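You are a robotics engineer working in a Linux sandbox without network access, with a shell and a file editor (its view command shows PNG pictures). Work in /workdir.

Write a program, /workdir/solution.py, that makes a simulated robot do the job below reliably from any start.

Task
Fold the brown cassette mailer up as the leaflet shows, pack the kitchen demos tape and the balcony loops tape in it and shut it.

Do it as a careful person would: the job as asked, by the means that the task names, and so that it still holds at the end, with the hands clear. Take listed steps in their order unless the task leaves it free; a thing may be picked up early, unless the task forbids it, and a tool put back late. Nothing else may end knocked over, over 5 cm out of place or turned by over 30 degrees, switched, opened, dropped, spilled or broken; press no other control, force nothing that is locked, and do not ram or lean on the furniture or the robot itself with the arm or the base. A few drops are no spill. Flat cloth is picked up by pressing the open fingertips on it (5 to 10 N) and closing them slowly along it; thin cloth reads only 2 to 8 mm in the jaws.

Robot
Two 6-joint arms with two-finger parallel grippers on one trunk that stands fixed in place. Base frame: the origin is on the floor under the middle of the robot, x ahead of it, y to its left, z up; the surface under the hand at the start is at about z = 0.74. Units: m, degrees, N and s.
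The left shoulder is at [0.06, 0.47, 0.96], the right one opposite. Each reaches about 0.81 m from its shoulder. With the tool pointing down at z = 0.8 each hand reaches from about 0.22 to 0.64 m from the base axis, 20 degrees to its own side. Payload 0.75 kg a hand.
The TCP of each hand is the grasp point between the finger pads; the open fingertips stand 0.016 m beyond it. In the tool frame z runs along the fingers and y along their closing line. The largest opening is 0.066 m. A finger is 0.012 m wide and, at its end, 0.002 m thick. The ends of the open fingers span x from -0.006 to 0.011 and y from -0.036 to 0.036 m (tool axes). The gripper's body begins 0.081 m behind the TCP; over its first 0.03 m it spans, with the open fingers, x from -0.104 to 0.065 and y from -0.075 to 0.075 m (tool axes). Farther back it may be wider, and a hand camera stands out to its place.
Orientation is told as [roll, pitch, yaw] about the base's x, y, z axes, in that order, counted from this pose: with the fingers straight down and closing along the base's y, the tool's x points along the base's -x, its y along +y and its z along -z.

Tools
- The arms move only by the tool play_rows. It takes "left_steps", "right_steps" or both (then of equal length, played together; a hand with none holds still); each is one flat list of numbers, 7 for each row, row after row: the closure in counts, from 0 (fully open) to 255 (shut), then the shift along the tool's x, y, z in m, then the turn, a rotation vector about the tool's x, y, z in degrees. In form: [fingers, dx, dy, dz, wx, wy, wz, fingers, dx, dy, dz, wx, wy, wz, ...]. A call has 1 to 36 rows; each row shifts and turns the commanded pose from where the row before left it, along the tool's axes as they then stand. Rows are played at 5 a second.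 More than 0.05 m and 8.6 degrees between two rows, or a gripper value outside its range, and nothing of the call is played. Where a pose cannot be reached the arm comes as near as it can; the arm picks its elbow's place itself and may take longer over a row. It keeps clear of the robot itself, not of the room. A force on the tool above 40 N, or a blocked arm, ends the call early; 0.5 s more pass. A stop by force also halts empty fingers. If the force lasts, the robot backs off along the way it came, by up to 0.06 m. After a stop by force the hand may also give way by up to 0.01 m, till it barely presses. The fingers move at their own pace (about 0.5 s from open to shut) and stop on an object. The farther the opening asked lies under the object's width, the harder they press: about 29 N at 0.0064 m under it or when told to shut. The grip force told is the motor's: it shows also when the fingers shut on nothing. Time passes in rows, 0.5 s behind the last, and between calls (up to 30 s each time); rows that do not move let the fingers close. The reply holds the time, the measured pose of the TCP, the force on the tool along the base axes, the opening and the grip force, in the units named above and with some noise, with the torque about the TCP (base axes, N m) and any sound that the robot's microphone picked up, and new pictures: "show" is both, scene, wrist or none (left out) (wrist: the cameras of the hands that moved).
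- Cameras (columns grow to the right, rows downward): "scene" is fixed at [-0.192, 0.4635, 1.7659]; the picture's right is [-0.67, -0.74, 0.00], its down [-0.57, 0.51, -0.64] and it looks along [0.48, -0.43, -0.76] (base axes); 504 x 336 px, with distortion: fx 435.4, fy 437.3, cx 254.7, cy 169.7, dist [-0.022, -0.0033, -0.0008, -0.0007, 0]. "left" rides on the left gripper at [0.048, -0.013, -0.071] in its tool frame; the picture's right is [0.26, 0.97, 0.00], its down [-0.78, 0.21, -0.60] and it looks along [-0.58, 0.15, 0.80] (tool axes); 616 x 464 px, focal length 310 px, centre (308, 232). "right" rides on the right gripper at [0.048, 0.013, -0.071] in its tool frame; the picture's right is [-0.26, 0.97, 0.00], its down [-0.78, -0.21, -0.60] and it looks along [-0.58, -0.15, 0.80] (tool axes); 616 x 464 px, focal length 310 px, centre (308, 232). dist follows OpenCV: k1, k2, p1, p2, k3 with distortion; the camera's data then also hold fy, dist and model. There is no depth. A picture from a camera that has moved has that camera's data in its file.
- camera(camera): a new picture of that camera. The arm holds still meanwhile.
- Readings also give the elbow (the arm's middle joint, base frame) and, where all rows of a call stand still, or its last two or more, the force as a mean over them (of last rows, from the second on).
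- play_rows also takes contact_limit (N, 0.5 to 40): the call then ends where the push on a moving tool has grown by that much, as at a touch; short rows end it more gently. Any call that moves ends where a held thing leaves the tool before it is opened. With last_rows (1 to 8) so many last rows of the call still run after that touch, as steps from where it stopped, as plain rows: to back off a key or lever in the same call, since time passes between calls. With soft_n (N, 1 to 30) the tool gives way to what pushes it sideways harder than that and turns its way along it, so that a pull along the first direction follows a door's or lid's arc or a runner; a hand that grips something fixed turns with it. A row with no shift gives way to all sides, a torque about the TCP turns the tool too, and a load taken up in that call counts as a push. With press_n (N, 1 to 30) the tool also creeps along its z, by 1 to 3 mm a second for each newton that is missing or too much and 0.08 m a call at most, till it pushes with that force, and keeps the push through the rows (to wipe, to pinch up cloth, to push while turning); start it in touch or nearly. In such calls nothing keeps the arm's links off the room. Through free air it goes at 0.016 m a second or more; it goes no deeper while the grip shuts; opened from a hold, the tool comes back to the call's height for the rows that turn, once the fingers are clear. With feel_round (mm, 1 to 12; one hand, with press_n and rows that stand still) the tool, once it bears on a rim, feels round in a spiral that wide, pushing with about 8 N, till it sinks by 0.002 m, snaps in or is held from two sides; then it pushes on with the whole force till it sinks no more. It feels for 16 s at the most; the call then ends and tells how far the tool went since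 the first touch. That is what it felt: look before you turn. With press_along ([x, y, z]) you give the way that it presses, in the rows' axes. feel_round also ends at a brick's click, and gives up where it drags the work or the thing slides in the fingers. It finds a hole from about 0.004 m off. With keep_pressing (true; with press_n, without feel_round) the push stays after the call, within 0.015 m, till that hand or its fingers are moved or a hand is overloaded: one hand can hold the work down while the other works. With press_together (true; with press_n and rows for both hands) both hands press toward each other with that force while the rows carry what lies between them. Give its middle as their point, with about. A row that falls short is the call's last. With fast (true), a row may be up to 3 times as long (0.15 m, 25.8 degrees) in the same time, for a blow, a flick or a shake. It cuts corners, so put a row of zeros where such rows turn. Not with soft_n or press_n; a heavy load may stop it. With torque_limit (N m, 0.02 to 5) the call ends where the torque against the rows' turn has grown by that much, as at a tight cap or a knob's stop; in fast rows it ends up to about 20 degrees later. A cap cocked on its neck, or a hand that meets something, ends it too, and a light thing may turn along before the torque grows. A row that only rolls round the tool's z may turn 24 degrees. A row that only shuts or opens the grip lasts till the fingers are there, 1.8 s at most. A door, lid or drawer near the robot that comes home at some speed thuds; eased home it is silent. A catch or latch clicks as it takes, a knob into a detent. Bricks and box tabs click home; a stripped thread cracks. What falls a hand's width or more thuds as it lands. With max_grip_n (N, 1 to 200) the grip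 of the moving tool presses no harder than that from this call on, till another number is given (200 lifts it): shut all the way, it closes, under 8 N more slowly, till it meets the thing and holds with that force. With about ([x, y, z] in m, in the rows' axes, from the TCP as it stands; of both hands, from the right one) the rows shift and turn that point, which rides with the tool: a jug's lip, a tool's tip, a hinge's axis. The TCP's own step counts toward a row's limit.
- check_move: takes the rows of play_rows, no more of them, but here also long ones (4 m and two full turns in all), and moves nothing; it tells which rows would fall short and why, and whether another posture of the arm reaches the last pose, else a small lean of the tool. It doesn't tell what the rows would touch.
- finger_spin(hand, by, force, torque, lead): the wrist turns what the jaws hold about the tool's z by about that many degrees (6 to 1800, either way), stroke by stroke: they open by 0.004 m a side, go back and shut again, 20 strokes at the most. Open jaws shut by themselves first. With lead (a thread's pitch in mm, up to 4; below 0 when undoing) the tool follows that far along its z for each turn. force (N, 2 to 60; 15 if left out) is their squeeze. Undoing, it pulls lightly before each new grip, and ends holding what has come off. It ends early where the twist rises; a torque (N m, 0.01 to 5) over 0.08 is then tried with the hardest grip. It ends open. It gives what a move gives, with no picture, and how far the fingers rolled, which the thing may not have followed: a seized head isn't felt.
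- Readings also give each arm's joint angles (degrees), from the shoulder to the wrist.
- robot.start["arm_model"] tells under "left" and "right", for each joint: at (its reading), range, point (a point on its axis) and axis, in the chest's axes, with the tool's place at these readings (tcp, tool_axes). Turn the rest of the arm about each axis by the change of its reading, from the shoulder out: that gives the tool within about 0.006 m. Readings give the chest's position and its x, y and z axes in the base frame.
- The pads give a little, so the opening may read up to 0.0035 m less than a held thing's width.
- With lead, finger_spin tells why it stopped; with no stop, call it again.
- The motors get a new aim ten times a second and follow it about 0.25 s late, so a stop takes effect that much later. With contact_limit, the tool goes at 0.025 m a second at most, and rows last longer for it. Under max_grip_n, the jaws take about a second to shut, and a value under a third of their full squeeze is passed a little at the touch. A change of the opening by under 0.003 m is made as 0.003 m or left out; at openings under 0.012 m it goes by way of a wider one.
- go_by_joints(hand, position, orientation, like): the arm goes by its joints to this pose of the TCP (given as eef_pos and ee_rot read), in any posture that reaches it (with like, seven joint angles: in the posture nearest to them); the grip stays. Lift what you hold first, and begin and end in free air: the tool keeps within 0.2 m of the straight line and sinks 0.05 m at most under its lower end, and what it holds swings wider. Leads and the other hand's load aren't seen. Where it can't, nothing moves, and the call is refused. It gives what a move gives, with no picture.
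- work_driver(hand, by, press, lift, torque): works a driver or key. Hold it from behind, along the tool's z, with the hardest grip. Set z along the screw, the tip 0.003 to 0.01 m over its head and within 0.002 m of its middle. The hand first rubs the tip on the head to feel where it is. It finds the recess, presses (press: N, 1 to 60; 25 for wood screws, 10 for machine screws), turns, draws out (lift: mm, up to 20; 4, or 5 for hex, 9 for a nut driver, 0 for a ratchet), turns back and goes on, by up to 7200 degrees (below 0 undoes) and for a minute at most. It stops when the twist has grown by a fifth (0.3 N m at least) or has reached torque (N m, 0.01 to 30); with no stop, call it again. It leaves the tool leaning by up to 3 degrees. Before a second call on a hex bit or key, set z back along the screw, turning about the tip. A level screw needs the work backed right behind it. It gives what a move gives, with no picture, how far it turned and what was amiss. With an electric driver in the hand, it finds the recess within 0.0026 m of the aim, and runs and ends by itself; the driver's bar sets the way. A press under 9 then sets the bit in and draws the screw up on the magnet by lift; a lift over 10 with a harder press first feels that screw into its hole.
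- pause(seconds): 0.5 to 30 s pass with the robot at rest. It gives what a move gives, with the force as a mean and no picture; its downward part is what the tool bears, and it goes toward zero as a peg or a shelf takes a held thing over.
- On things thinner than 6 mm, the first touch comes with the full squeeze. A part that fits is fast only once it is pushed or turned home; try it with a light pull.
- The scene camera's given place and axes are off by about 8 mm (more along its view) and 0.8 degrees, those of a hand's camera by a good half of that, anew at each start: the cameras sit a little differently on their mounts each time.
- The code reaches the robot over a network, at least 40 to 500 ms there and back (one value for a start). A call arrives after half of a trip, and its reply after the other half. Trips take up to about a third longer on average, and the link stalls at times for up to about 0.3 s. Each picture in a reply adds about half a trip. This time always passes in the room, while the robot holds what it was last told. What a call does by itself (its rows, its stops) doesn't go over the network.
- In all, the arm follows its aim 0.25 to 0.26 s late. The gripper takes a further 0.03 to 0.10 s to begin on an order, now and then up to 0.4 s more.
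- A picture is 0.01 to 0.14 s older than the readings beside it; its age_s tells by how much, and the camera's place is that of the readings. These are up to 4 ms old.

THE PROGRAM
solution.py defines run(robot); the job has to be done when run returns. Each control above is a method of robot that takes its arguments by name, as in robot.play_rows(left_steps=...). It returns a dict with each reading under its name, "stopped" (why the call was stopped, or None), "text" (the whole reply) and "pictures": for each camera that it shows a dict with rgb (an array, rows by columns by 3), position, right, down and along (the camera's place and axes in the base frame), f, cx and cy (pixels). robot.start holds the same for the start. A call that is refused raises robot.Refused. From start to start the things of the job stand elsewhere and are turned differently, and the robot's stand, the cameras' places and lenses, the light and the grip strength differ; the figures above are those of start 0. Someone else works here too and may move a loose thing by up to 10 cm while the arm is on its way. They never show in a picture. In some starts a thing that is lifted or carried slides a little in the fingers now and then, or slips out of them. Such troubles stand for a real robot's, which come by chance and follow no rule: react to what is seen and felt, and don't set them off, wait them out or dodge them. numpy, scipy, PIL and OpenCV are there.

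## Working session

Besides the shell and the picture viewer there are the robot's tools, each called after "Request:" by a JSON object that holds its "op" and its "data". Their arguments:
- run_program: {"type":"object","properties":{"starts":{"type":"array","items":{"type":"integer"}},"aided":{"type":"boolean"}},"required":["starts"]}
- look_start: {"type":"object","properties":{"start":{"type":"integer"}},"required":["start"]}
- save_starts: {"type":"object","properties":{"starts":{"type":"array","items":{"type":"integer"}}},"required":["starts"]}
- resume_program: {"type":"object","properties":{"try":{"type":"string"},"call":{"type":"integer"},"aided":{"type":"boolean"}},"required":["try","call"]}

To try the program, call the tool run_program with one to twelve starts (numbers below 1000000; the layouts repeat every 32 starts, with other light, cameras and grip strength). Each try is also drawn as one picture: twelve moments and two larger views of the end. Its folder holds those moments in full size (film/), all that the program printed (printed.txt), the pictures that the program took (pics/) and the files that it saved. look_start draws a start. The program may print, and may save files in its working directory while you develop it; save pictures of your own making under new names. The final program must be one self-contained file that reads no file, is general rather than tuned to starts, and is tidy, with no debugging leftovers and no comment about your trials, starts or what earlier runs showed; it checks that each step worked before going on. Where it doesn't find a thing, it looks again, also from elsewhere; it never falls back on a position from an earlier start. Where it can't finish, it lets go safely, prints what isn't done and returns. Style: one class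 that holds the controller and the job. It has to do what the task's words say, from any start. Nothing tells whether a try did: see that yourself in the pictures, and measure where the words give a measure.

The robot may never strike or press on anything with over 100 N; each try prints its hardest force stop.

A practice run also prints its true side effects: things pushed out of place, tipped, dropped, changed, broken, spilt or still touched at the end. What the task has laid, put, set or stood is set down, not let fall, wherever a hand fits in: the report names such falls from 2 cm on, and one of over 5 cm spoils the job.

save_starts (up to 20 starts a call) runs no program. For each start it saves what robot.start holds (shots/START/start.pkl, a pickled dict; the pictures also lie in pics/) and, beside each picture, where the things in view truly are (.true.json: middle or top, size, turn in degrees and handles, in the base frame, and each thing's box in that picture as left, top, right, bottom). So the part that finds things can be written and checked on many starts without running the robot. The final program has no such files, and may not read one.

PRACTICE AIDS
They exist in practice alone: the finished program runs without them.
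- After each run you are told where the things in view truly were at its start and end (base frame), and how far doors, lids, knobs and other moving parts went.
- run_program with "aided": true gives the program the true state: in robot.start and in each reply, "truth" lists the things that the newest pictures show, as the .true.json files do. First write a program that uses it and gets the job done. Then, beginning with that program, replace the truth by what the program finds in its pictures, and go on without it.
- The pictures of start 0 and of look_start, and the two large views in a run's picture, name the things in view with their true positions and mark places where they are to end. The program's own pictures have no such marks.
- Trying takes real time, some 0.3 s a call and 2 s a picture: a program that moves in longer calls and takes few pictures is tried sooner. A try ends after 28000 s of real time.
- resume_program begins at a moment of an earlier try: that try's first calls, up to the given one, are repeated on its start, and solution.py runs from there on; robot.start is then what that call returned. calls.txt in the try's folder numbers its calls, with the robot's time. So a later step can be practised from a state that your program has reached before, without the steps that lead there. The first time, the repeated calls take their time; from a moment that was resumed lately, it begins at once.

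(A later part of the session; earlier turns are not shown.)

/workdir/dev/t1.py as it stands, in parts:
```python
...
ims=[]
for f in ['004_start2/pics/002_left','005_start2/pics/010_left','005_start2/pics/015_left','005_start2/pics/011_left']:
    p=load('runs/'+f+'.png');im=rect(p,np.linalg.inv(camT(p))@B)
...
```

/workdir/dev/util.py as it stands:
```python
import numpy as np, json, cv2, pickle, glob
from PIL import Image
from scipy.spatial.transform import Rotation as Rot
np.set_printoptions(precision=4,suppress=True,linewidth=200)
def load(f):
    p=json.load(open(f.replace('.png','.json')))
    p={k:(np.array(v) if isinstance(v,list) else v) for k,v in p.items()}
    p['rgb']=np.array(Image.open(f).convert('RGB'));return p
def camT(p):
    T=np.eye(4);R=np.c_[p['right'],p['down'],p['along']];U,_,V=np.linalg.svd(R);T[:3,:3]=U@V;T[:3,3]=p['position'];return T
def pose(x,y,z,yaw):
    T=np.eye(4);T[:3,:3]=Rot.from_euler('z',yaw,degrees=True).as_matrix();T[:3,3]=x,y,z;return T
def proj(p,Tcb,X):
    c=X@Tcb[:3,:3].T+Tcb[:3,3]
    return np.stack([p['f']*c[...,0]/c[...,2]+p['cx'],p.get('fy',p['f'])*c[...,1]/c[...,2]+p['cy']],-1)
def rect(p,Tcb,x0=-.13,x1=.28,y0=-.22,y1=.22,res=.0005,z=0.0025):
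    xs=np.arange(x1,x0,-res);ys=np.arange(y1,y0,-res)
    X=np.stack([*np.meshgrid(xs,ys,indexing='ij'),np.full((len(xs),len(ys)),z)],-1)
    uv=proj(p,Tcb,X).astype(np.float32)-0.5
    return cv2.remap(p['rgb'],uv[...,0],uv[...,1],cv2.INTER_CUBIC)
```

View /workdir/m.png

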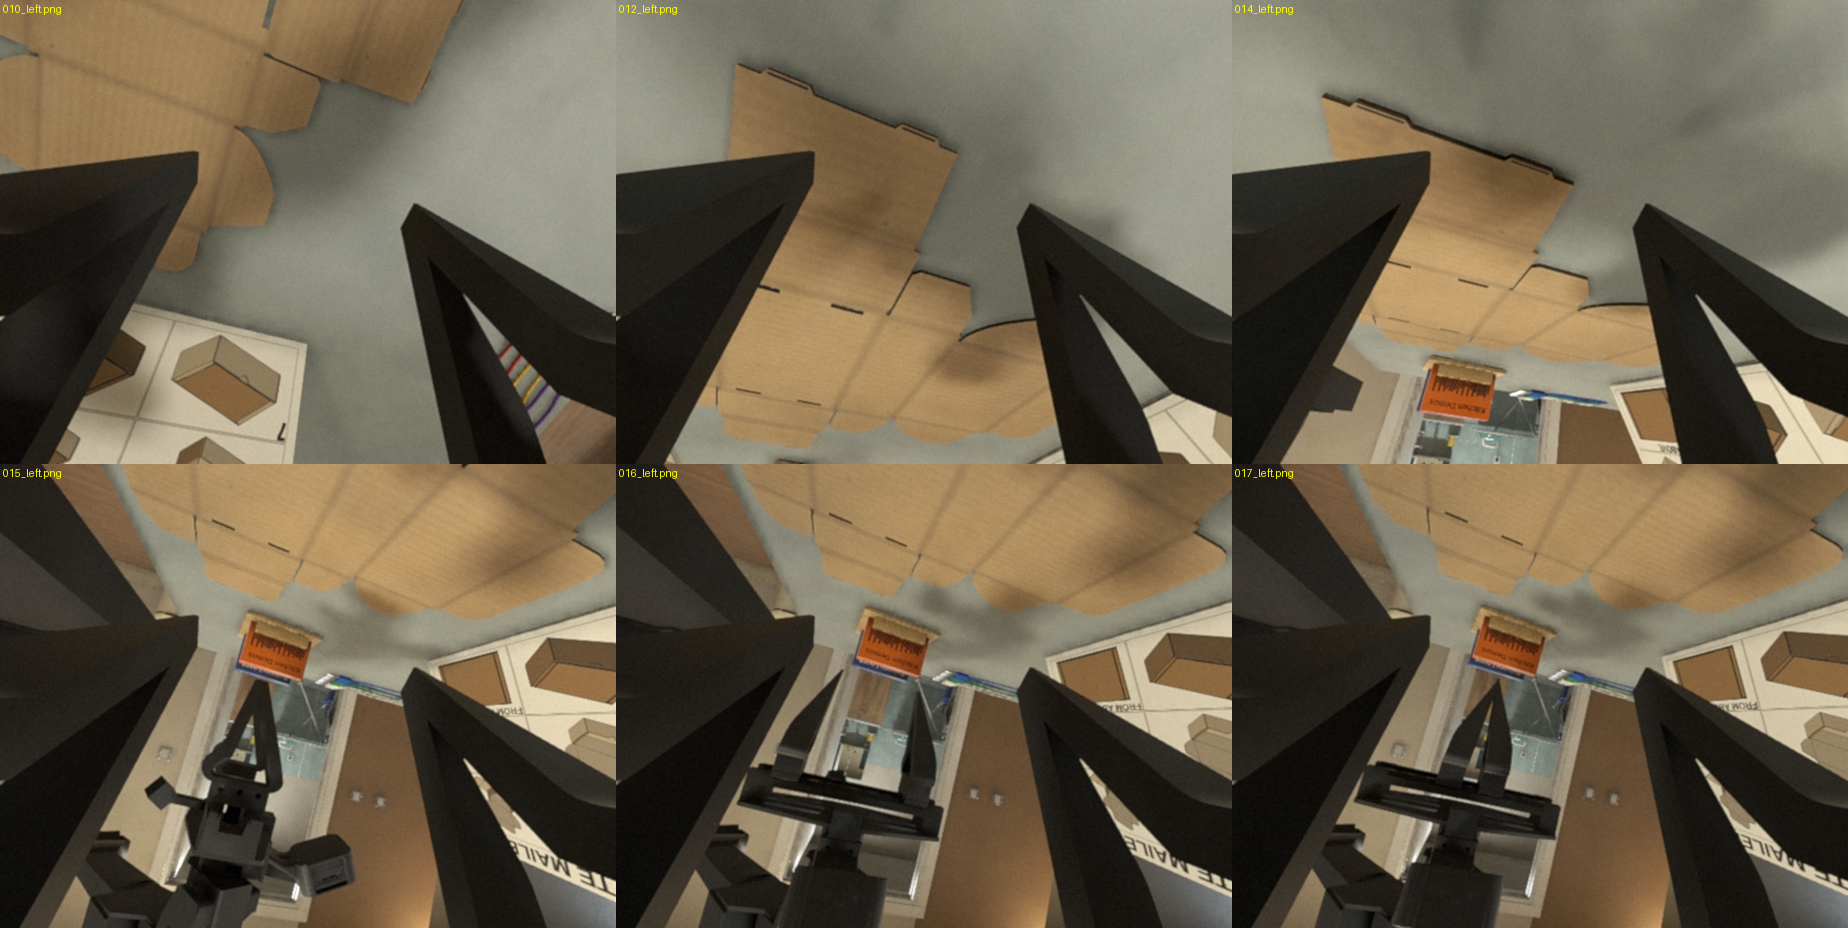

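View /workdir/m.png

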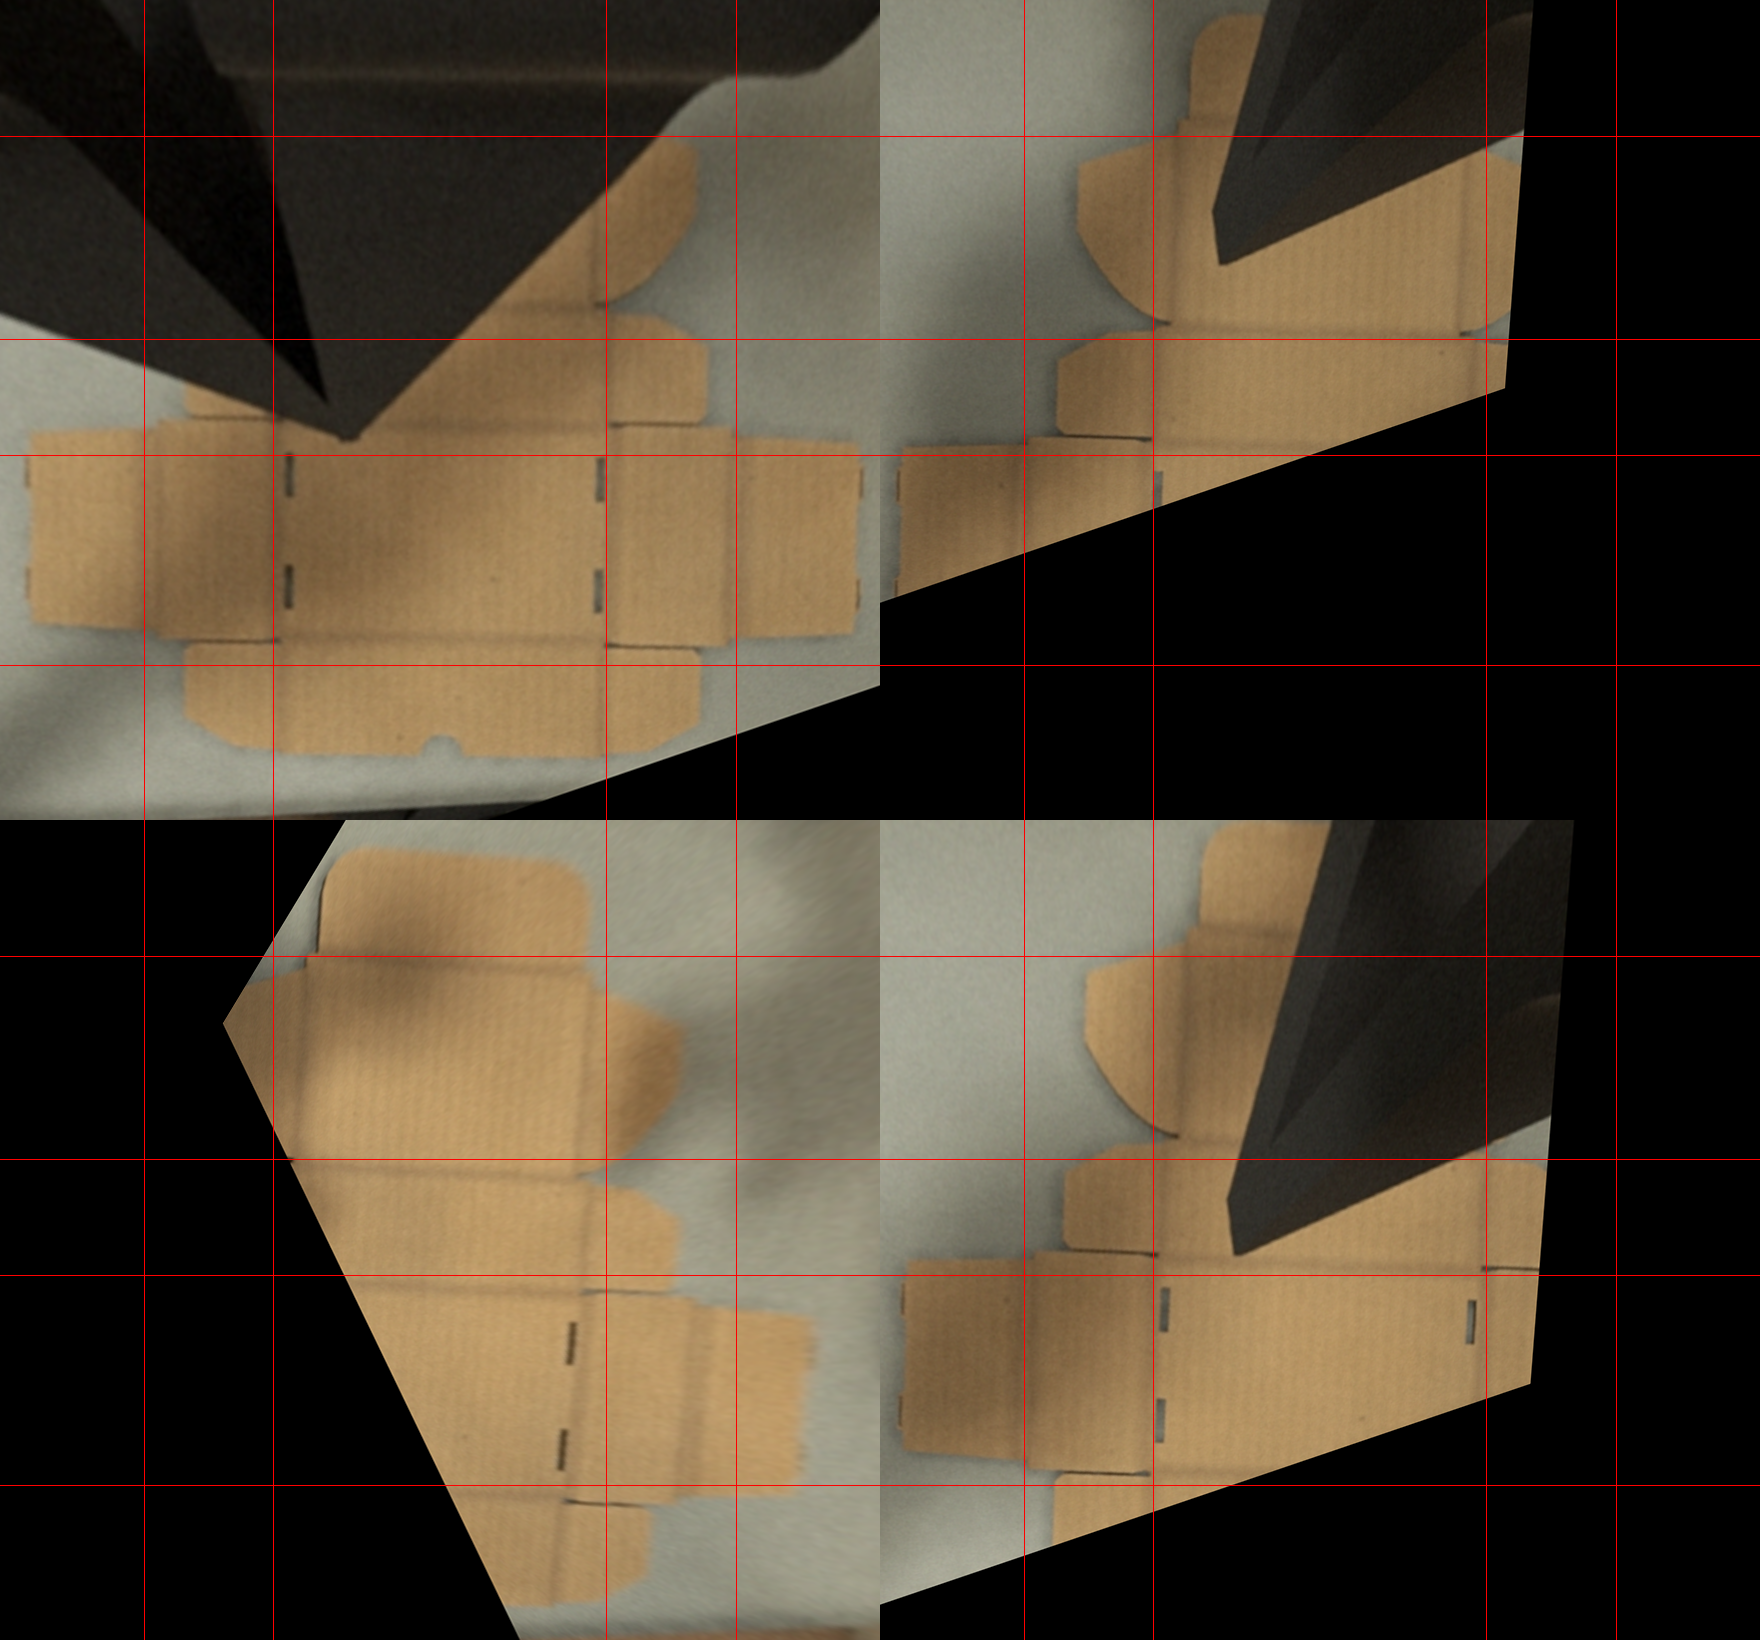

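```bash
cd /workdir; cat > dev/t2.py <<'E'
from util import *
from scipy.ndimage import map_coordinates, gaussian_filter
from scipy.optimize import least_squares
half=np.array([(-101,0),(-101,4),(-105,9),(-110,10.5),(-110,80),(-106,103),(-92,126),(-58,126),(-54.5,122),(-52.5,126),(-52.5,141),(-49.5,141),(-49.5,148),(-47,205),(47,205),(49.5,148),(49.5,141),(52.5,141),(52.5,126),(54.5,122),(58,126),(92,126),(106,103),(109,80),
(113,72),(117,83),(126,94),(141,106),(158,114),(190,114),(204,72),(212,72),(212,68),(244,67),(254,64),(261,57),(263.5,47),(263.5,0)])/1000
def samples(half,step=.004):
    P=[];N=[]
    for sg in(1,-1):
        h=half*[1,sg]
        for a,b in zip(h[:-1],h[1:]):
            L=np.linalg.norm(b-a)
            if L<.006: continue
            n=np.array([-(b-a)[1],(b-a)[0]])/L*sg
            k=max(1,int(L/step))
            for t in (np.arange(k)+.5)/k: P.append([*(a+t*(b-a)),.003]);N.append([*n,0])
    return np.array(P),np.array(N)
def dT(x):
    T=np.eye(4);T[:3,:3]=Rot.from_rotvec(x[:3]).as_matrix();T[:3,3]=x[3:];return T
def fit(p,T,P,N,rngs=(25,14,8,4,3)):
    im=p['rgb'].astype(float);f=gaussian_filter(im[...,0]-im[...,2],.8);br=im.max(-1)
    for r in rngs:
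        c=P@T[:3,:3].T+T[:3,3]
        uv=proj(p,T,P);n=proj(p,T,P+N*1e-4)-uv;t=proj(p,T,P+np.cross([0,0,1],N)*1e-4)-uv
        nn=np.c_[-t[:,1],t[:,0]];nn/=np.linalg.norm(nn,axis=1)[:,None];nn*=np.sign((nn*n).sum(1))[:,None]
        s=np.arange(-r-3,r+3.1,.5)
        q=uv[:,None]+s[None,:,None]*nn[:,None]-.5
        ok=(c[:,2]>.03)&(q[...,0].min(1)>1)&(q[...,0].max(1)<614)&(q[...,1].min(1)>1)&(q[...,1].max(1)<462)
        v=map_coordinates(f,[q[...,1],q[...,0]],order=1);b=map_coordinates(br,[q[...,1],q[...,0]],order=1)
        g=v[:,:-4]-v[:,4:];ss=s[2:-2];k=g[:,4:-4].argmax(1)+4;i=np.arange(len(k))
        ok&=(g[i,k]>12)&(b[i,np.minimum(k+12,len(s)-1)]>60)
        den=g[i,k-1]-2*g[i,k]+g[i,k+1];off=ss[k]+.25*np.clip((g[i,k-1]-g[i,k+1])/np.minimum(den,-1e-6),-2,2)
        tg=uv+nn*off[:,None]
        fn=lambda x:((proj(p,dT(x)@T,P[ok])-tg[ok])*nn[ok]).sum(1)
        res=least_squares(fn,np.zeros(6),loss='cauchy',f_scale=max(.7,r/5),x_scale=[1,1,1,.2,.2,.2]);T=dT(res.x)@T
    return T,ok.sum(),np.median(abs(res.fun))
if __name__=='__main__':
    B=pose(.336,.035,.74,-4)
    P,N=samples(half);acc=0;wt=0
    for f in ['004_start2/pics/002_left','004_start2/pics/003_left','004_start2/pics/011_left','005_start2/pics/010_left','005_start2/pics/015_left','005_start2/pics/011_left','005_start2/pics/012_left','005_start2/pics/000_left']:
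        p=load('runs/'+f+'.png');T0=np.linalg.inv(camT(p))@B
        T,n,e=fit(p,T0,P,N)
        C=B@np.linalg.inv(T);C0=camT(p)
        print(f,n,round(e,2),(C[:3,3]-C0[:3,3])*1000,Rot.from_matrix(C[:3,:3]@C0[:3,:3].T).as_rotvec(degrees=True))
        im=rect(p,T,x0=-.12,x1=.27,y0=-.215,y1=.215,res=.00025,z=.003).astype(float)
        w=cv2.erode((im.max(-1)>55).astype(np.uint8),np.ones((3,3)))*1.0+1e-4*(im.max(-1)>0)
        im=im/np.median(im[w>.5])*120
        acc=acc+im*w[...,None];wt=wt+w
    acc=acc+acc[:,::-1];wt=wt+wt[:,::-1]
    im=np.clip(acc/(wt[...,None]+1e-9),0,255).astype(np.uint8)[:,:860].copy()
    im=np.ascontiguousarray(im)
    for x,y in half: cv2.circle(im,(int((.215-y)/.00025),int((.27-x)/.00025)),2,(255,0,0),-1)
    for x in range(-120,271,10):
        cv2.line(im,(0,int((270-x)*4)),(12,int((270-x)*4)),(0,0,255),1);cv2.putText(im,str(x),(14,int((270-x)*4)+4),0,.35,(0,0,255))
    Image.fromarray(np.rot90(im,-1)).save('m.png')
E
python3 dev/t2.py
```

```text
004_start2/pics/002_left 236 0.39 [ 4.3691 11.0272 -1.9296] [-0.918   2.2804  0.6876]
004_start2/pics/003_left 157 0.33 [-11.2213   1.7522  -2.6951] [ 0.0203 -0.0724  1.1428]
004_start2/pics/011_left 121 0.54 [ -2.3211 -11.0842  -7.8882] [1.6299 0.5284 2.4068]
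005_start2/pics/010_left 112 0.74 [ 10.2989 -12.9212   0.7342] [1.6497 3.5722 2.1837]
005_start2/pics/015_left 196 0.32 [ 2.2304 -1.3968 -1.4889] [-1.0873  1.7022  2.3529]
005_start2/pics/011_left 143 0.47 [ 0.7432 -5.8319 -1.4016] [0.2737 1.8441 2.4244]
005_start2/pics/012_left 204 0.33 [-0.7718  2.4308 -3.0336] [-0.492   1.1679  3.2109]
005_start2/pics/000_left 303 0.37 [ 1.9357 -2.1802 -3.7241] [0.2939 2.0302 1.3073]
```

View /workdir/m.png

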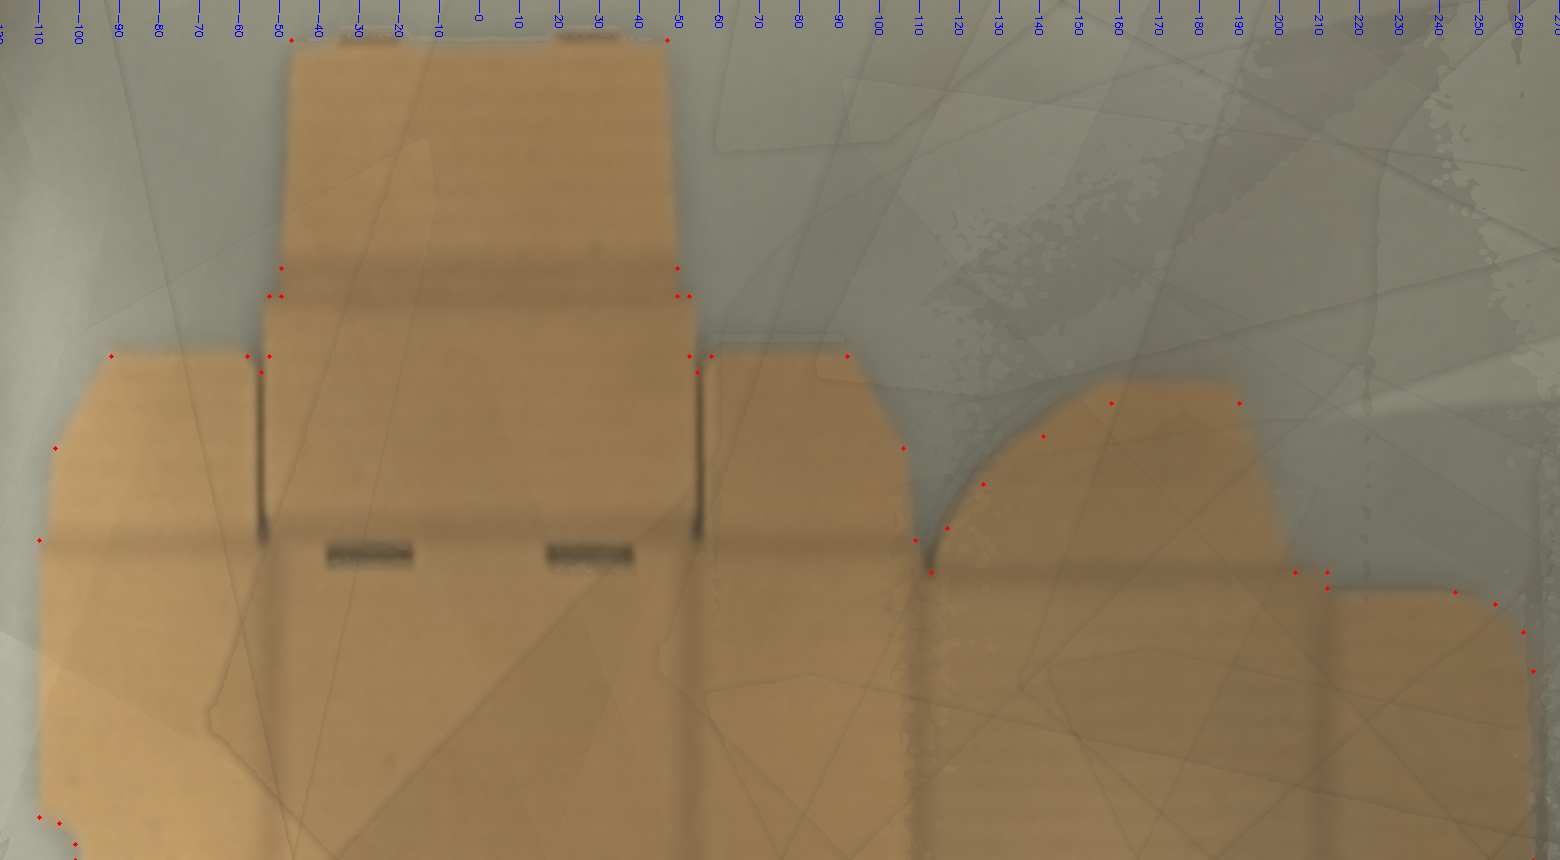

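```bash
cd /workdir; cat > dev/t3.py <<'E'
from t2 import *
half=np.array([(-101,0),(-101,4),(-105,9),(-110,10.5),(-110,80),(-106.5,103),(-92.5,126),(-58.5,126),(-55.5,122),(-53.5,126),(-53.5,141),(-49.5,141),(-49.5,148),(-47,204),(47,204),(49.5,148),(49.5,141),(53.5,141),(53.5,126),(55.5,122),(58.5,126),(92.5,126),(106.5,103),(109,80),
(112.5,72),(116,84),(126,97),(140,109),(158,120),(188,120),(203,73),(212,72),(212,68),(244,67),(254,64),(261,57),(263.5,47),(263.5,0)])/1000
def truthpose(d):
    m=d['brown cassette mailer'];return pose(m['centre'][0],m['centre'][1],.74,m['yaw']+90)
items=[]
for i in range(32):
    d={t['name']:t for t in json.load(open(f'shots/{i}/pics/000_scene.true.json'))['things']}
    for c in('left','right'):
        d.update({t['name']:t for t in json.load(open(f'shots/{i}/pics/000_{c}.true.json'))['things']})
    items.append((f'shots/{i}/pics/000_left.png',truthpose(d)))
for f in ['004_start2/pics/002_left','004_start2/pics/003_left','004_start2/pics/011_left','005_start2/pics/010_left','005_start2/pics/015_left','005_start2/pics/011_left','005_start2/pics/012_left']: items.append(('runs/'+f+'.png',pose(.336,.035,.74,-4)))
P,N=samples(half);acc=0;wt=0
for f,B in items:
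    p=load(f);T0=np.linalg.inv(camT(p))@B
    T,n,e=fit(p,T0,P,N)
    C=B@np.linalg.inv(T);C0=camT(p)
    print(f,n,round(e,2),((C[:3,3]-C0[:3,3])*1000).round(1),Rot.from_matrix(C[:3,:3]@C0[:3,:3].T).as_rotvec(degrees=True).round(1))
    if e>.45 or n<140: continue
    im=rect(p,T,x0=-.12,x1=.27,y0=-.215,y1=.215,res=.00025,z=.003).astype(float)
    w=cv2.erode((im.max(-1)>55).astype(np.uint8),np.ones((3,3)))*1.0+1e-4*(im.max(-1)>0)
    im=im/np.median(im[w>.5])*120
    acc=acc+im*w[...,None];wt=wt+w
acc=acc+acc[:,::-1];wt=wt+wt[:,::-1]
im=(acc/(wt[...,None]+1e-9))
f=gaussian_filter(im[...,0]-im[...,2],1)
for a,b in zip(half[:-1],half[1:]):
    L=np.linalg.norm(b-a)
    if L<.006: continue
    n=np.array([-(b-a)[1],(b-a)[0]])/L;o=[]
    for t in(.2,.5,.8):
        s=np.arange(-4,4,.05)/1000;q=a+t*(b-a)+s[:,None]*n
        v=map_coordinates(f,[(.27-q[:,0])/.00025,(.215-q[:,1])/.00025],order=1);mid=(v[:10].mean()+v[-10:].mean())/2
        o.append(s[np.argmax(v<mid)]*1000)
    print(a*1000,b*1000,np.round(o,1))
E
python3 dev/t3.py
```

```text
shots/0/pics/000_left.png 202 0.37 [  2.    1.4 -10.3] [2.2 1.3 0.5]
shots/1/pics/000_left.png 261 0.36 [-1.8 -7.3  2.3] [-3.4  1.  -0.6]
shots/2/pics/000_left.png 311 0.3 [ 1.5  0.1 -4. ] [0.1 2.  1.2]
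shots/3/pics/000_left.png 190 0.3 [ 3.2 -8.  -2.3] [-0.5  1.1  2.4]
shots/4/pics/000_left.png 182 0.29 [ -5.1 -17.4   2.7] [-0.  -0.4 -0.3]
shots/5/pics/000_left.png 167 0.37 [-1.4  4.9 -4.8] [-0.2 -0.7 -1.4]
shots/6/pics/000_left.png 212 0.38 [  0.7 -10.3   4.8] [0.6 2.3 5.5]
shots/7/pics/000_left.png 233 0.38 [ -0.  -13.1   4.5] [0.4 0.3 4.5]
shots/8/pics/000_left.png 245 0.33 [ 4.1 -4.3 -5.6] [3.3 0.1 3.3]
shots/9/pics/000_left.png 276 0.31 [-5.1 -5.  -6.2] [ 0.1 -2.6 -3.7]
shots/10/pics/000_left.png 244 0.33 [-7.1  9.  -5.5] [ 0.4 -0.4 -2.7]
shots/11/pics/000_left.png 208 0.3 [-0.7 -0.1 -3.7] [-1.2 -0.2  3.9]
shots/12/pics/000_left.png 231 0.31 [-3.1  0.9 -4.6] [ 2.1 -1.6  0.1]
shots/13/pics/000_left.png 210 0.33 [  1.6 -12.8  -9.4] [ 2.4 -2.1 -0.7]
shots/14/pics/000_left.png 189 0.4 [-5.2 -0.1  1. ] [ 1.3 -0.6 -3.8]
shots/15/pics/000_left.png 193 0.43 [ -1.6  -8.7 -18.8] [ 0.6 -2.1  0.9]
shots/16/pics/000_left.png 210 0.41 [-11.   -3.7   3.8] [-4.7  1.1  2.1]
shots/17/pics/000_left.png 228 0.35 [-7.3 -3.5 -8.6] [-3.8 -1.   3.1]
shots/18/pics/000_left.png 256 0.32 [-14.6 -16.7  -3.6] [-2.7 -2.4  1.5]
shots/19/pics/000_left.png 191 0.38 [  7.4   2.1 -10.5] [ 6.9 -1.6 -2.6]
shots/20/pics/000_left.png 236 0.3 [ -1.  -12.6   0.2] [-0.5 -1.2  2.5]
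shots/21/pics/000_left.png 228 0.31 [ 0.8  3.9 -4.4] [-1.8 -0.7  3.1]
shots/22/pics/000_left.png 273 0.32 [ -7.2 -14.1   0.2] [-0.1 -2.4 -0.5]
shots/23/pics/000_left.png 214 0.39 [ 3.6 -7.2 -9.6] [ 1.2 -2.8  0.1]
shots/24/pics/000_left.png 191 0.29 [  1.2 -12.6 -11.9] [ 1.4 -1.7  1.1]
shots/25/pics/000_left.png 200 0.34 [-3.2 -8.3  3.2] [ 0.7 -0.2  4. ]
shots/26/pics/000_left.png 200 0.38 [ -3.3 -16.4   0.9] [1.1 0.2 2.5]
shots/27/pics/000_left.png 260 0.32 [-16.9  -3.4  13.5] [-4.4  1.6  1.6]
shots/28/pics/000_left.png 205 0.34 [ -0.8  -6.4 -19.1] [-0.2 -1.1  4.6]
shots/29/pics/000_left.png 214 0.4 [ 2.7 -8.6  2.6] [-0.6  3.   3.8]
shots/30/pics/000_left.png 224 0.38 [-1.6 -7.4 -7.3] [ 1.9 -2.3  2.2]
shots/31/pics/000_left.png 201 0.33 [ -0.3 -12.2   3.2] [ 2.1 -0.5  2.7]
runs/004_start2/pics/002_left.png 239 0.3 [ 0.3  8.3 -3.3] [-0.7  1.7  0.7]
runs/004_start2/pics/003_left.png 159 0.25 [-3.4  5.2 -2. ] [-0.4  1.2  1.1]
runs/004_start2/pics/011_left.png 145 0.44 [-2.  -9.1 -7.5] [1.2 0.6 2.4]
runs/005_start2/pics/010_left.png 125 0.48 [ 7.3 -4.4 -0. ] [0. 3. 2.]
runs/005_start2/pics/015_left.png 200 0.25 [ 3.2 -1.6 -0.8] [-1.   1.8  2.3]
runs/005_start2/pics/011_left.png 155 0.32 [ 1.1 -5.1 -1.4] [0.1 1.9 2.4]
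runs/005_start2/pics/012_left.png 223 0.35 [-0.8  1.2 -2.5] [-0.4  1.1  3.2]
[-101.    4.] [-105.    9.] [-1.  -1.  -0.7]
[-110.    10.5] [-110.   80.] [-0.  -0.1 -0.1]
[-110.   80.] [-106.5  103. ] [-1.7 -1.1 -0.5]
[-106.5  103. ] [-92.5 126. ] [-0.5 -0.3 -0.2]
[-92.5 126. ] [-58.5 126. ] [0.6 0.7 0.8]
[-53.5 126. ] [-53.5 141. ] [0.2 0.3 0.2]
[-49.5 141. ] [-49.5 148. ] [0.2 0.  0. ]
[-49.5 148. ] [-47. 204.] [-0.  -0.1 -0.1]
[-47. 204.] [ 47. 204.] [ 0.5 -1.1  0.8]
[ 47. 204.] [ 49.5 148. ] [-0.2 -0.   0.1]
[ 49.5 148. ] [ 49.5 141. ] [0.2 0.1 0.2]
[ 53.5 141. ] [ 53.5 126. ] [0.5 0.5 0.5]
[ 58.5 126. ] [ 92.5 126. ] [1.2 1.1 1.2]
[ 92.5 126. ] [106.5 103. ] [0.5 0.2 0.1]
[106.5 103. ] [109.  80.] [ 0.1 -0.2 -0.5]
[109.  80.] [112.5  72. ] [ 0.  -1.4 -3.4]
[112.5  72. ] [116.  84.] [-1.8 -0.2  0.2]
[116.  84.] [126.  97.] [0.6 0.8 0.9]
[126.  97.] [140. 109.] [0.9 1.1 0.8]
[140. 109.] [158. 120.] [0.9 1.  1. ]
[158. 120.] [188. 120.] [0.  0.1 0.1]
[188. 120.] [203.  73.] [0.4 0.8 1. ]
[203.  73.] [212.  72.] [ 0.2  0.1 -0. ]
[212.  68.] [244.  67.] [-0.6 -0.3  0.1]
[244.  67.] [254.  64.] [ 0.   0.1 -0.3]
[254.  64.] [261.  57.] [-0.6 -0.4 -0.6]
[261.  57.] [263.5  47. ] [-0.4 -0.2 -0.2]
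[263.5  47. ] [263.5   0. ] [-0.1 -0.2 -0.1]
```

```bash
cd /workdir; cat > dev/lib0.py <<'E'
import numpy as np, cv2, pickle, json
from scipy.spatial.transform import Rotation as Rot
np.set_printoptions(precision=2,suppress=True,linewidth=200)
R0=np.diag([-1.,1,-1])
def rpy(r,p,y): return Rot.from_euler('xyz',[r,p,y],degrees=True).as_matrix()@R0
def mk(p,R=np.eye(3)):
    T=np.eye(4);T[:3,:3]=R;T[:3,3]=p;return T
inv=np.linalg.inv
def rv(v): return cv2.Rodrigues(np.asarray(v,float))[0]
def vr(R): return Rot.from_matrix(R).as_rotvec()
def Rx(a): return rv([np.radians(a),0,0])
def Ry(a): return rv([0,np.radians(a),0])
def Rz(a): return rv([0,0,np.radians(a)])
LIM=np.radians([[-175,175],[-104,70],[2,178],[-175,175],[-105,126],[-175,175]])
class Arm:
    def __init__(s,h):
        s.h=h;s.sg=1 if h=='left' else -1
        y=.47*s.sg
        s.P=np.array([[.06,y,.912],[.06,y,.96],[.1196,y,1.26],[.1196,y,1.46],[.1196,y,1.56],[.1196,y,1.6647]])
        s.A=np.array([[0,0,-s.sg],[0,1,0],[0,1,0],[0,0,-s.sg],[0,1,0],[0,0,-s.sg]],float)
        s.T0=mk([.1196,y,1.7598])
    def chain(s,q):
        T=np.eye(4);out=[]
        for p,a,x in zip(s.P,s.A,q):
            R=rv(a*x);T=T@mk(p-R@p,R);out.append(T)
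        return out
    def fk(s,q): return s.chain(q)[-1]@s.T0
    def jac(s,q):
        c=s.chain(q);t=(c[-1]@s.T0)[:3,3];J=np.zeros((6,6))
        for j in range(6):
            a=c[j][:3,:3]@s.A[j];p=c[j][:3,:3]@s.P[j]+c[j][:3,3];J[:3,j]=np.cross(a,t-p);J[3:,j]=a
        return J
    def ik(s,T,near):
        w=T[:3,3]-.1998*T[:3,2]-s.P[1];az=np.arctan2(w[1],w[0]);r=np.hypot(w[0],w[1]);d=np.linalg.norm(w)
        l1=np.hypot(.0596,.3);b=np.arctan2(.0596,.3);l2=.3
        c=(d*d-l1*l1-l2*l2)/(2*l1*l2)
        if abs(c)>1: return None
        e=np.arccos(c);q2=np.arctan2(r,w[2])-np.arctan2(l2*np.sin(e),l1+l2*c)-b;q3=e+b
        M=(rv([0,0,az])@rv([0,q2+q3,0])).T@T[:3,:3]
        best=None
        for sg in(1,-1):
            q5=np.arctan2(sg*np.hypot(M[0,2],M[1,2]),M[2,2]);q4=np.arctan2(sg*M[1,2],sg*M[0,2]);q6=np.arctan2(sg*M[2,1],-sg*M[2,0])
            q=np.array([-s.sg*az,q2,q3,-s.sg*q4,q5,-s.sg*q6])
            q[[3,5]]=near[[3,5]]+(q[[3,5]]-near[[3,5]]+np.pi)%(2*np.pi)-np.pi
            if best is None or abs(q-near).sum()<abs(best-near).sum(): best=q
        return best
    def margin(s,q): return -99 if q is None else np.degrees(np.minimum(q-LIM[:,0],LIM[:,1]-q).min())
def lerp(A,B,t): return mk(A[:3,3]+t*(B[:3,3]-A[:3,3]),A[:3,:3]@rv(t*vr(A[:3,:3].T@B[:3,:3])))
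class C:
    def __init__(s,robot):
        s.r=robot; s.o=robot.start; s.arm={h:Arm(h) for h in('left','right')}
        s.cmd={h:s.meas(h) for h in s.arm}; s.g={'left':0,'right':0}; s.log=[]
    def meas(s,h): return mk(s.o[h+'_eef_pos'],rpy(*s.o[h+'_ee_rot']))
    def q(s,h): return s.arm[h].ik(s.meas(h),np.radians(np.delete(s.o[h+'_joint angles'],2)))
    def sync(s,h,T):
        e=Rot.from_matrix(T[:3,:3]@R0).as_euler('xyz',degrees=True)
        s.o=s.r.go_by_joints(hand=h,position=[float(x) for x in T[:3,3]],orientation=[float(x) for x in e],like=s.o[h+'_joint angles']);s.cmd[h]=T
        s.rec()
    def rec(s,tag=''):
        s.log.append(dict(tag=tag,o=s.o,cmd=dict(s.cmd)))
    def play(s,paths,show='none',**kw):
        a={}
        for h,path in paths.items():
            out=[];T=s.cmd[h]
            for N,g in path:
                D=inv(T)@N;out+=[g,*D[:3,3],*np.degrees(vr(D[:3,:3]))];T=N
            a[h+'_steps']=[float(x) for x in out]
        s.o=s.r.play_rows(show=show,**a,**kw)
        for h,path in paths.items(): s.cmd[h],s.g[h]=path[-1]
        s.rec()
        for k in s.o:
            if 'reach' in k: print('REACH',k,s.o[k])
        if s.o['stopped']: print('STOP',s.o['stopped'])
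    def go(s,show='none',v=0.03,w=7,hold=0,g={},kw={},**t):
        n=1
        for h,T in t.items():
            D=inv(s.cmd[h])@T
            n=max(n,int(np.ceil(np.linalg.norm(D[:3,3])/v)),int(np.ceil(np.degrees(np.linalg.norm(vr(D[:3,:3])))/w)))
        s.play({h:[(lerp(s.cmd[h],T,min(1,(i+1)/n)),g.get(h,s.g[h])) for i in range(n+hold)] for h,T in t.items()},show,**kw)
    def show(s,h,tag=''):
        q=s.q(h);qc=s.arm[h].ik(s.cmd[h],q)
        print(tag,h,'t',s.o['clock'],'q',np.degrees(q).round(0),'q-qc',np.degrees(q-qc),'e',(s.meas(h)-s.cmd[h])[:3,3]*1000,'F',s.o[h+'_wrist_force'])
    def save(s): pickle.dump(s.log,open('log.pkl','wb'))
E
cat dev/lib0.py > solution.py; cat >> solution.py <<'E'
def run(robot):
    c=C(robot)
    c.sync('right',mk([.3,-.35,1.0],rpy(0,0,0)));c.show('right')
    c.sync('left',mk([.36,.12,.92],rpy(0,0,0)));c.show('left')
    print(c.o['text'])
    for i in range(3): c.o=robot.pause(seconds=1);c.show('left','pause')
    T0=c.cmd['left']
    for ax in(2,0,1):
        for d in (2,4,6,10,14,10,6,4,2,0,-2,-4,-6,-10,-14,0):
            T=T0.copy();T[ax,3]+=d/1000;c.go(left=T,hold=1);c.show('left',f'{ax} {d}')
    rng=np.random.default_rng(0)
    for h,y,sg in(('left',.12,1),('right',-.05,-1)):
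        k=0
        while k<14:
            R=rpy(rng.uniform(-25,25),rng.uniform(-25,25),-sg*rng.uniform(-10,130))
            cam=R@np.array([-.58+.25,.15*sg,.8+.2]);z=rng.uniform(.8,.93)
            p=np.array([.36,.035+sg*.04,.74])+np.r_[rng.uniform(-.04,.04,2),0]-cam/-cam[2]*(z-.74+.06)-R@[.048,0,-.071]
            T=mk(p,R);q=c.q(h);ok=p[2]>.8
            for t in np.linspace(0,1,12):
                q=c.arm[h].ik(lerp(c.cmd[h],T,t),q)
                if c.arm[h].margin(q)<5 or abs(q[4])<.35: ok=False;break
            if not ok: continue
            k+=1;c.go(**{h:T},hold=3,show='wrist');c.show(h)
        if h=='left': c.go(left=mk([.3,.35,1.0],rpy(0,0,0)));c.go(right=mk([.36,-.05,.92],rpy(0,0,0)))
    c.save()
E
```

```text
(no output)
```

Request:
{"op": "run_program", "data": {"starts": [2], "aided": true}}

```text
start 2: the program ran to its end; ended at 165 s after 83 calls; force stops 0; side effects: none; picture: runs/006_start2/film.png
truly, at the start (base frame, m): brown cassette mailer middle [0.336, 0.035, 0.741], turned -94.0 degrees; kitchen demos tape middle [0.395, -0.265, 0.784], turned -97.0 degrees; brown cassette mailer inside top [0.34, 0.035, 0.743], turned -94.0 degrees; balcony loops tape middle [0.386, -0.344, 0.784], turned -97.0 degrees; tape stand middle [0.39, -0.304, 0.753], turned -97.0 degrees; brown cassette mailer front wall middle [0.255, 0.041, 0.741], turned to 0.0 degrees (shut 90.0, open 0.0); brown cassette mailer right inner wall middle [0.324, -0.141, 0.741], turned to 0.0 degrees (shut 90.0, open 0.0); brown cassette mailer right front ear middle [0.249, -0.062, 0.741], turned to -0.0 degrees (shut 90.0, open 0.0); brown cassette mailer right wall top middle [0.326, -0.109, 0.741], turned to 0.0 degrees (shut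 90.0, open 0.0); brown cassette mailer right outer wall middle [0.328, -0.077, 0.741], turned to -0.0 degrees (shut 90.0, open 0.0); brown cassette mailer back wall middle [0.417, 0.03, 0.741], turned to -0.0 degrees (shut 90.0, open 0.0); brown cassette mailer left front ear middle [0.263, 0.144, 0.741], turned to -0.0 degrees (shut 90.0, open 0.0); brown cassette mailer right back ear middle [0.409, -0.073, 0.741], turned to 0.0 degrees (shut 90.0, open 0.0); brown cassette mailer left outer wall middle [0.344, 0.148, 0.741], turned to -0.0 degrees (shut 90.0, open 0.0); brown cassette mailer left wall top middle [0.346, 0.18, 0.741], turned to 0.0 degrees (shut 90.0, open 0.0); brown cassette mailer left back ear middle [0.423, 0.133, 0.741], turned to 0.0 degrees (shut 90.0, open 0.0)
truly, at the end (base frame, m): brown cassette mailer middle [0.336, 0.035, 0.741], turned -94.0 degrees; kitchen demos tape middle [0.395, -0.265, 0.784], turned -97.0 degrees; brown cassette mailer inside top [0.34, 0.035, 0.743], turned -94.0 degrees; balcony loops tape middle [0.386, -0.344, 0.784], turned -97.0 degrees; brown cassette mailer right outer wall middle [0.328, -0.077, 0.741], turned to -0.0 degrees (shut 90.0, open 0.0); brown cassette mailer right front ear middle [0.249, -0.062, 0.741], turned to -0.0 degrees (shut 90.0, open 0.0); brown cassette mailer front wall middle [0.255, 0.041, 0.741], turned to 0.0 degrees (shut 90.0, open 0.0); brown cassette mailer right wall top middle [0.326, -0.109, 0.741], turned to 0.0 degrees (shut 90.0, open 0.0); brown cassette mailer right back ear middle [0.409, -0.073, 0.741], turned to 0.0 degrees (shut 90.0, open 0.0); brown cassette mailer back wall middle [0.417, 0.03, 0.741], turned to -0.0 degrees (shut 90.0, open 0.0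); brown cassette mailer left front ear middle [0.263, 0.144, 0.741], turned to -0.0 degrees (shut 90.0, open 0.0); brown cassette mailer left outer wall middle [0.344, 0.148, 0.741], turned to -0.0 degrees (shut 90.0, open 0.0); brown cassette mailer left back ear middle [0.423, 0.133, 0.741], turned to 0.0 degrees (shut 90.0, open 0.0); brown cassette mailer right lid wing middle [0.491, -0.069, 0.741], turned to 0.0 degrees (shut 90.0, open 0.0); brown cassette mailer lid middle [0.497, 0.024, 0.741], turned to -0.0 degrees (shut 90.0, open 0.0); brown cassette mailer left wall top middle [0.346, 0.18, 0.741], turned to 0.0 degrees (shut 90.0, open 0.0)
truly, parts that move: brown cassette mailer front wall turns from 90 (shut) to 0 (open) degrees: 0 at the start, 0 to 0 on the way, 0 at the end; brown cassette mailer right inner wall turns from 90 (shut) to 0 (open) degrees: 0 at the start, 0 to 0 on the way, 0 at the end; brown cassette mailer right front ear turns from 90 (shut) to 0 (open) degrees: -0 at the start, -0 to -0 on the way, -0 at the end; brown cassette mailer right wall top turns from 90 (shut) to 0 (open) degrees: 0 at the start, 0 to 0 on the way, 0 at the end; brown cassette mailer right outer wall turns from 90 (shut) to 0 (open) degrees: -0 at the start, -0 to -0 on the way, -0 at the end; brown cassette mailer back wall turns from 90 (shut) to 0 (open) degrees: -0 at the start, -0 to -0 on the way, -0 at the end; brown cassette mailer left front ear turns from 90 (shut) to 0 (open) degrees: -0 at the start, -0 to -0 on the way, -0 at the end; brown cassette mailer right back ear turns from 90 (shut) to 0 (open) degrees: 0 at the start, 0 to 0 on the way, 0 at the end
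 57.  46.  -0. 101.  -7.] q-qc [ 0.19  0.55  0.39  0.1  -0.07  0.5 ] e [-3.22  0.92 -6.34] F [-7.2, 8.4, 0.3]
 left t 102.0 q [ 66.  15. 117. -29.  40.  -9.] q-qc [ 0.    2.17 -0.34  0.06  0.52  0.36] e [ -0.93   3.35 -13.56] F [2.7, -5.6, -1.5]
 left t 104.4 q [ 58.  32.  76.  -2.  85. -30.] q-qc [ 0.14  0.1   1.04 -0.09 -0.53  0.1 ] e [-2.46  2.53 -5.59] F [-3.2, 6.4, 0.0]
 left t 107.0 q [ 52.  36.  76.   5.  76. -75.] q-qc [ 0.14  0.5   0.65 -0.26  0.27  0.44] e [-3.57  3.94 -6.99] F [-4.4, 5.2, 1.3]
 left t 112.1 q [ 69.  50.  58. -21.  85.  68.] q-qc [-0.09  0.55  0.51  0.29  0.01  0.16] e [-1.54  3.51 -7.5 ] F [-3.6, 8.9, 0.7]
 right t 120.7 q [50. 51. 53. 16. 75. 16.] q-qc [ 0.09  0.66  0.4  -0.3   0.12  0.24] e [-2.41 -2.98 -8.92] F [-6.5, -7.9, 0.2]
 right t 123.4 q [ 41.  44.  66.  23.  79. -34.] q-qc [ 0.05  3.14 -0.78 -0.3   0.21  0.33] e [ -1.49  -1.87 -24.61] F [6.1, 5.1, -1.4]
 right t 126.2 q [ 45.  57.  50.  25.  89. -73.] q-qc [-0.14  0.53  0.76 -0.11 -0.32  0.05] e [-1.3  -3.64 -8.5 ] F [-7.1, -8.4, 1.8]
 right t 129.8 q [48. 29. 81. 20. 71.  3.] q-qc [-0.07  2.52 -0.21 -0.09  0.11 -0.34] e [ -0.33  -1.62 -20.19] F [6.1, 6.3, -0.8]
 right t 132.3 q [ 56.  21. 101.   7.  39.  39.] q-qc [-0.39  2.26 -0.16  1.03  0.16 -1.56] e [ -0.47  -2.57 -18.14] F [3.9, 5.8, 0.2]
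 right t 137.1 q [ 46.  31.  83.  22.  67. -91.] q-qc [ 0.03  0.61  0.41  0.11  0.08 -0.12] e [-2.72 -1.95 -7.07] F [-5.4, -4.2, -0.6]
 right t 141.3 q [45. 48. 66. 26. 69.  0.] q-qc [ 0.12  0.58  0.47 -0.29  0.06 -0.35] e [-3.43 -3.01 -8.01] F [-5.4, -6.0, 1.7]
 right t 145.3 q [ 46.  -2. 133.  23.  24. -81.] q-qc [-0.19  1.87 -0.35  0.23  0.39 -0.38] e [ -0.35  -0.95 -10.46] F [3.8, 4.1, -0.1]
 right t 148.2 q [ 53.  42.  66.  13.  71. -42.] q-qc [-0.2   0.46  0.64 -0.07 -0.19 -0.57] e [-0.32 -3.93 -7.63] F [-4.2, -6.5, -0.4]
 right t 151.0 q [ 71.  59.  41. -25.  92. -33.] q-qc [-0.15  0.25  0.99  0.39 -0.51 -0.04] e [-0.81 -2.93 -7.79] F [-4.1, -11.2, -0.6]
 right t 153.8 q [61. 41. 82. -8. 55. -0.] q-qc [ 0.14  2.6  -0.08 -0.01 -0.03 -0.37] e [ -4.29  -5.37 -22.49] F [4.3, 7.2, -2.9]
 right t 156.1 q [60. 34. 95. -3. 33. 17.] q-qc [-0.12  2.55 -0.12  0.66 -0.13 -0.94] e [ -2.92  -4.81 -22.29] F [4.5, 6.5, -2.6]
 right t 159.1 q [53. 36. 75. 17. 56. 50.] q-qc [ 0.03  0.48  0.78 -0.06 -0.27 -0.7 ] e [-2.21 -3.06 -9.  ] F [-5.7, -7.1, -0.7]
 right t 164.5 q [ 67.  50.  61. -13.  80. -59.] q-qc [-0.18  2.07  0.1   0.18 -0.37 -0.09] e [ -0.94  -4.69 -19.38] F [3.3, 7.9, -0.6]
```

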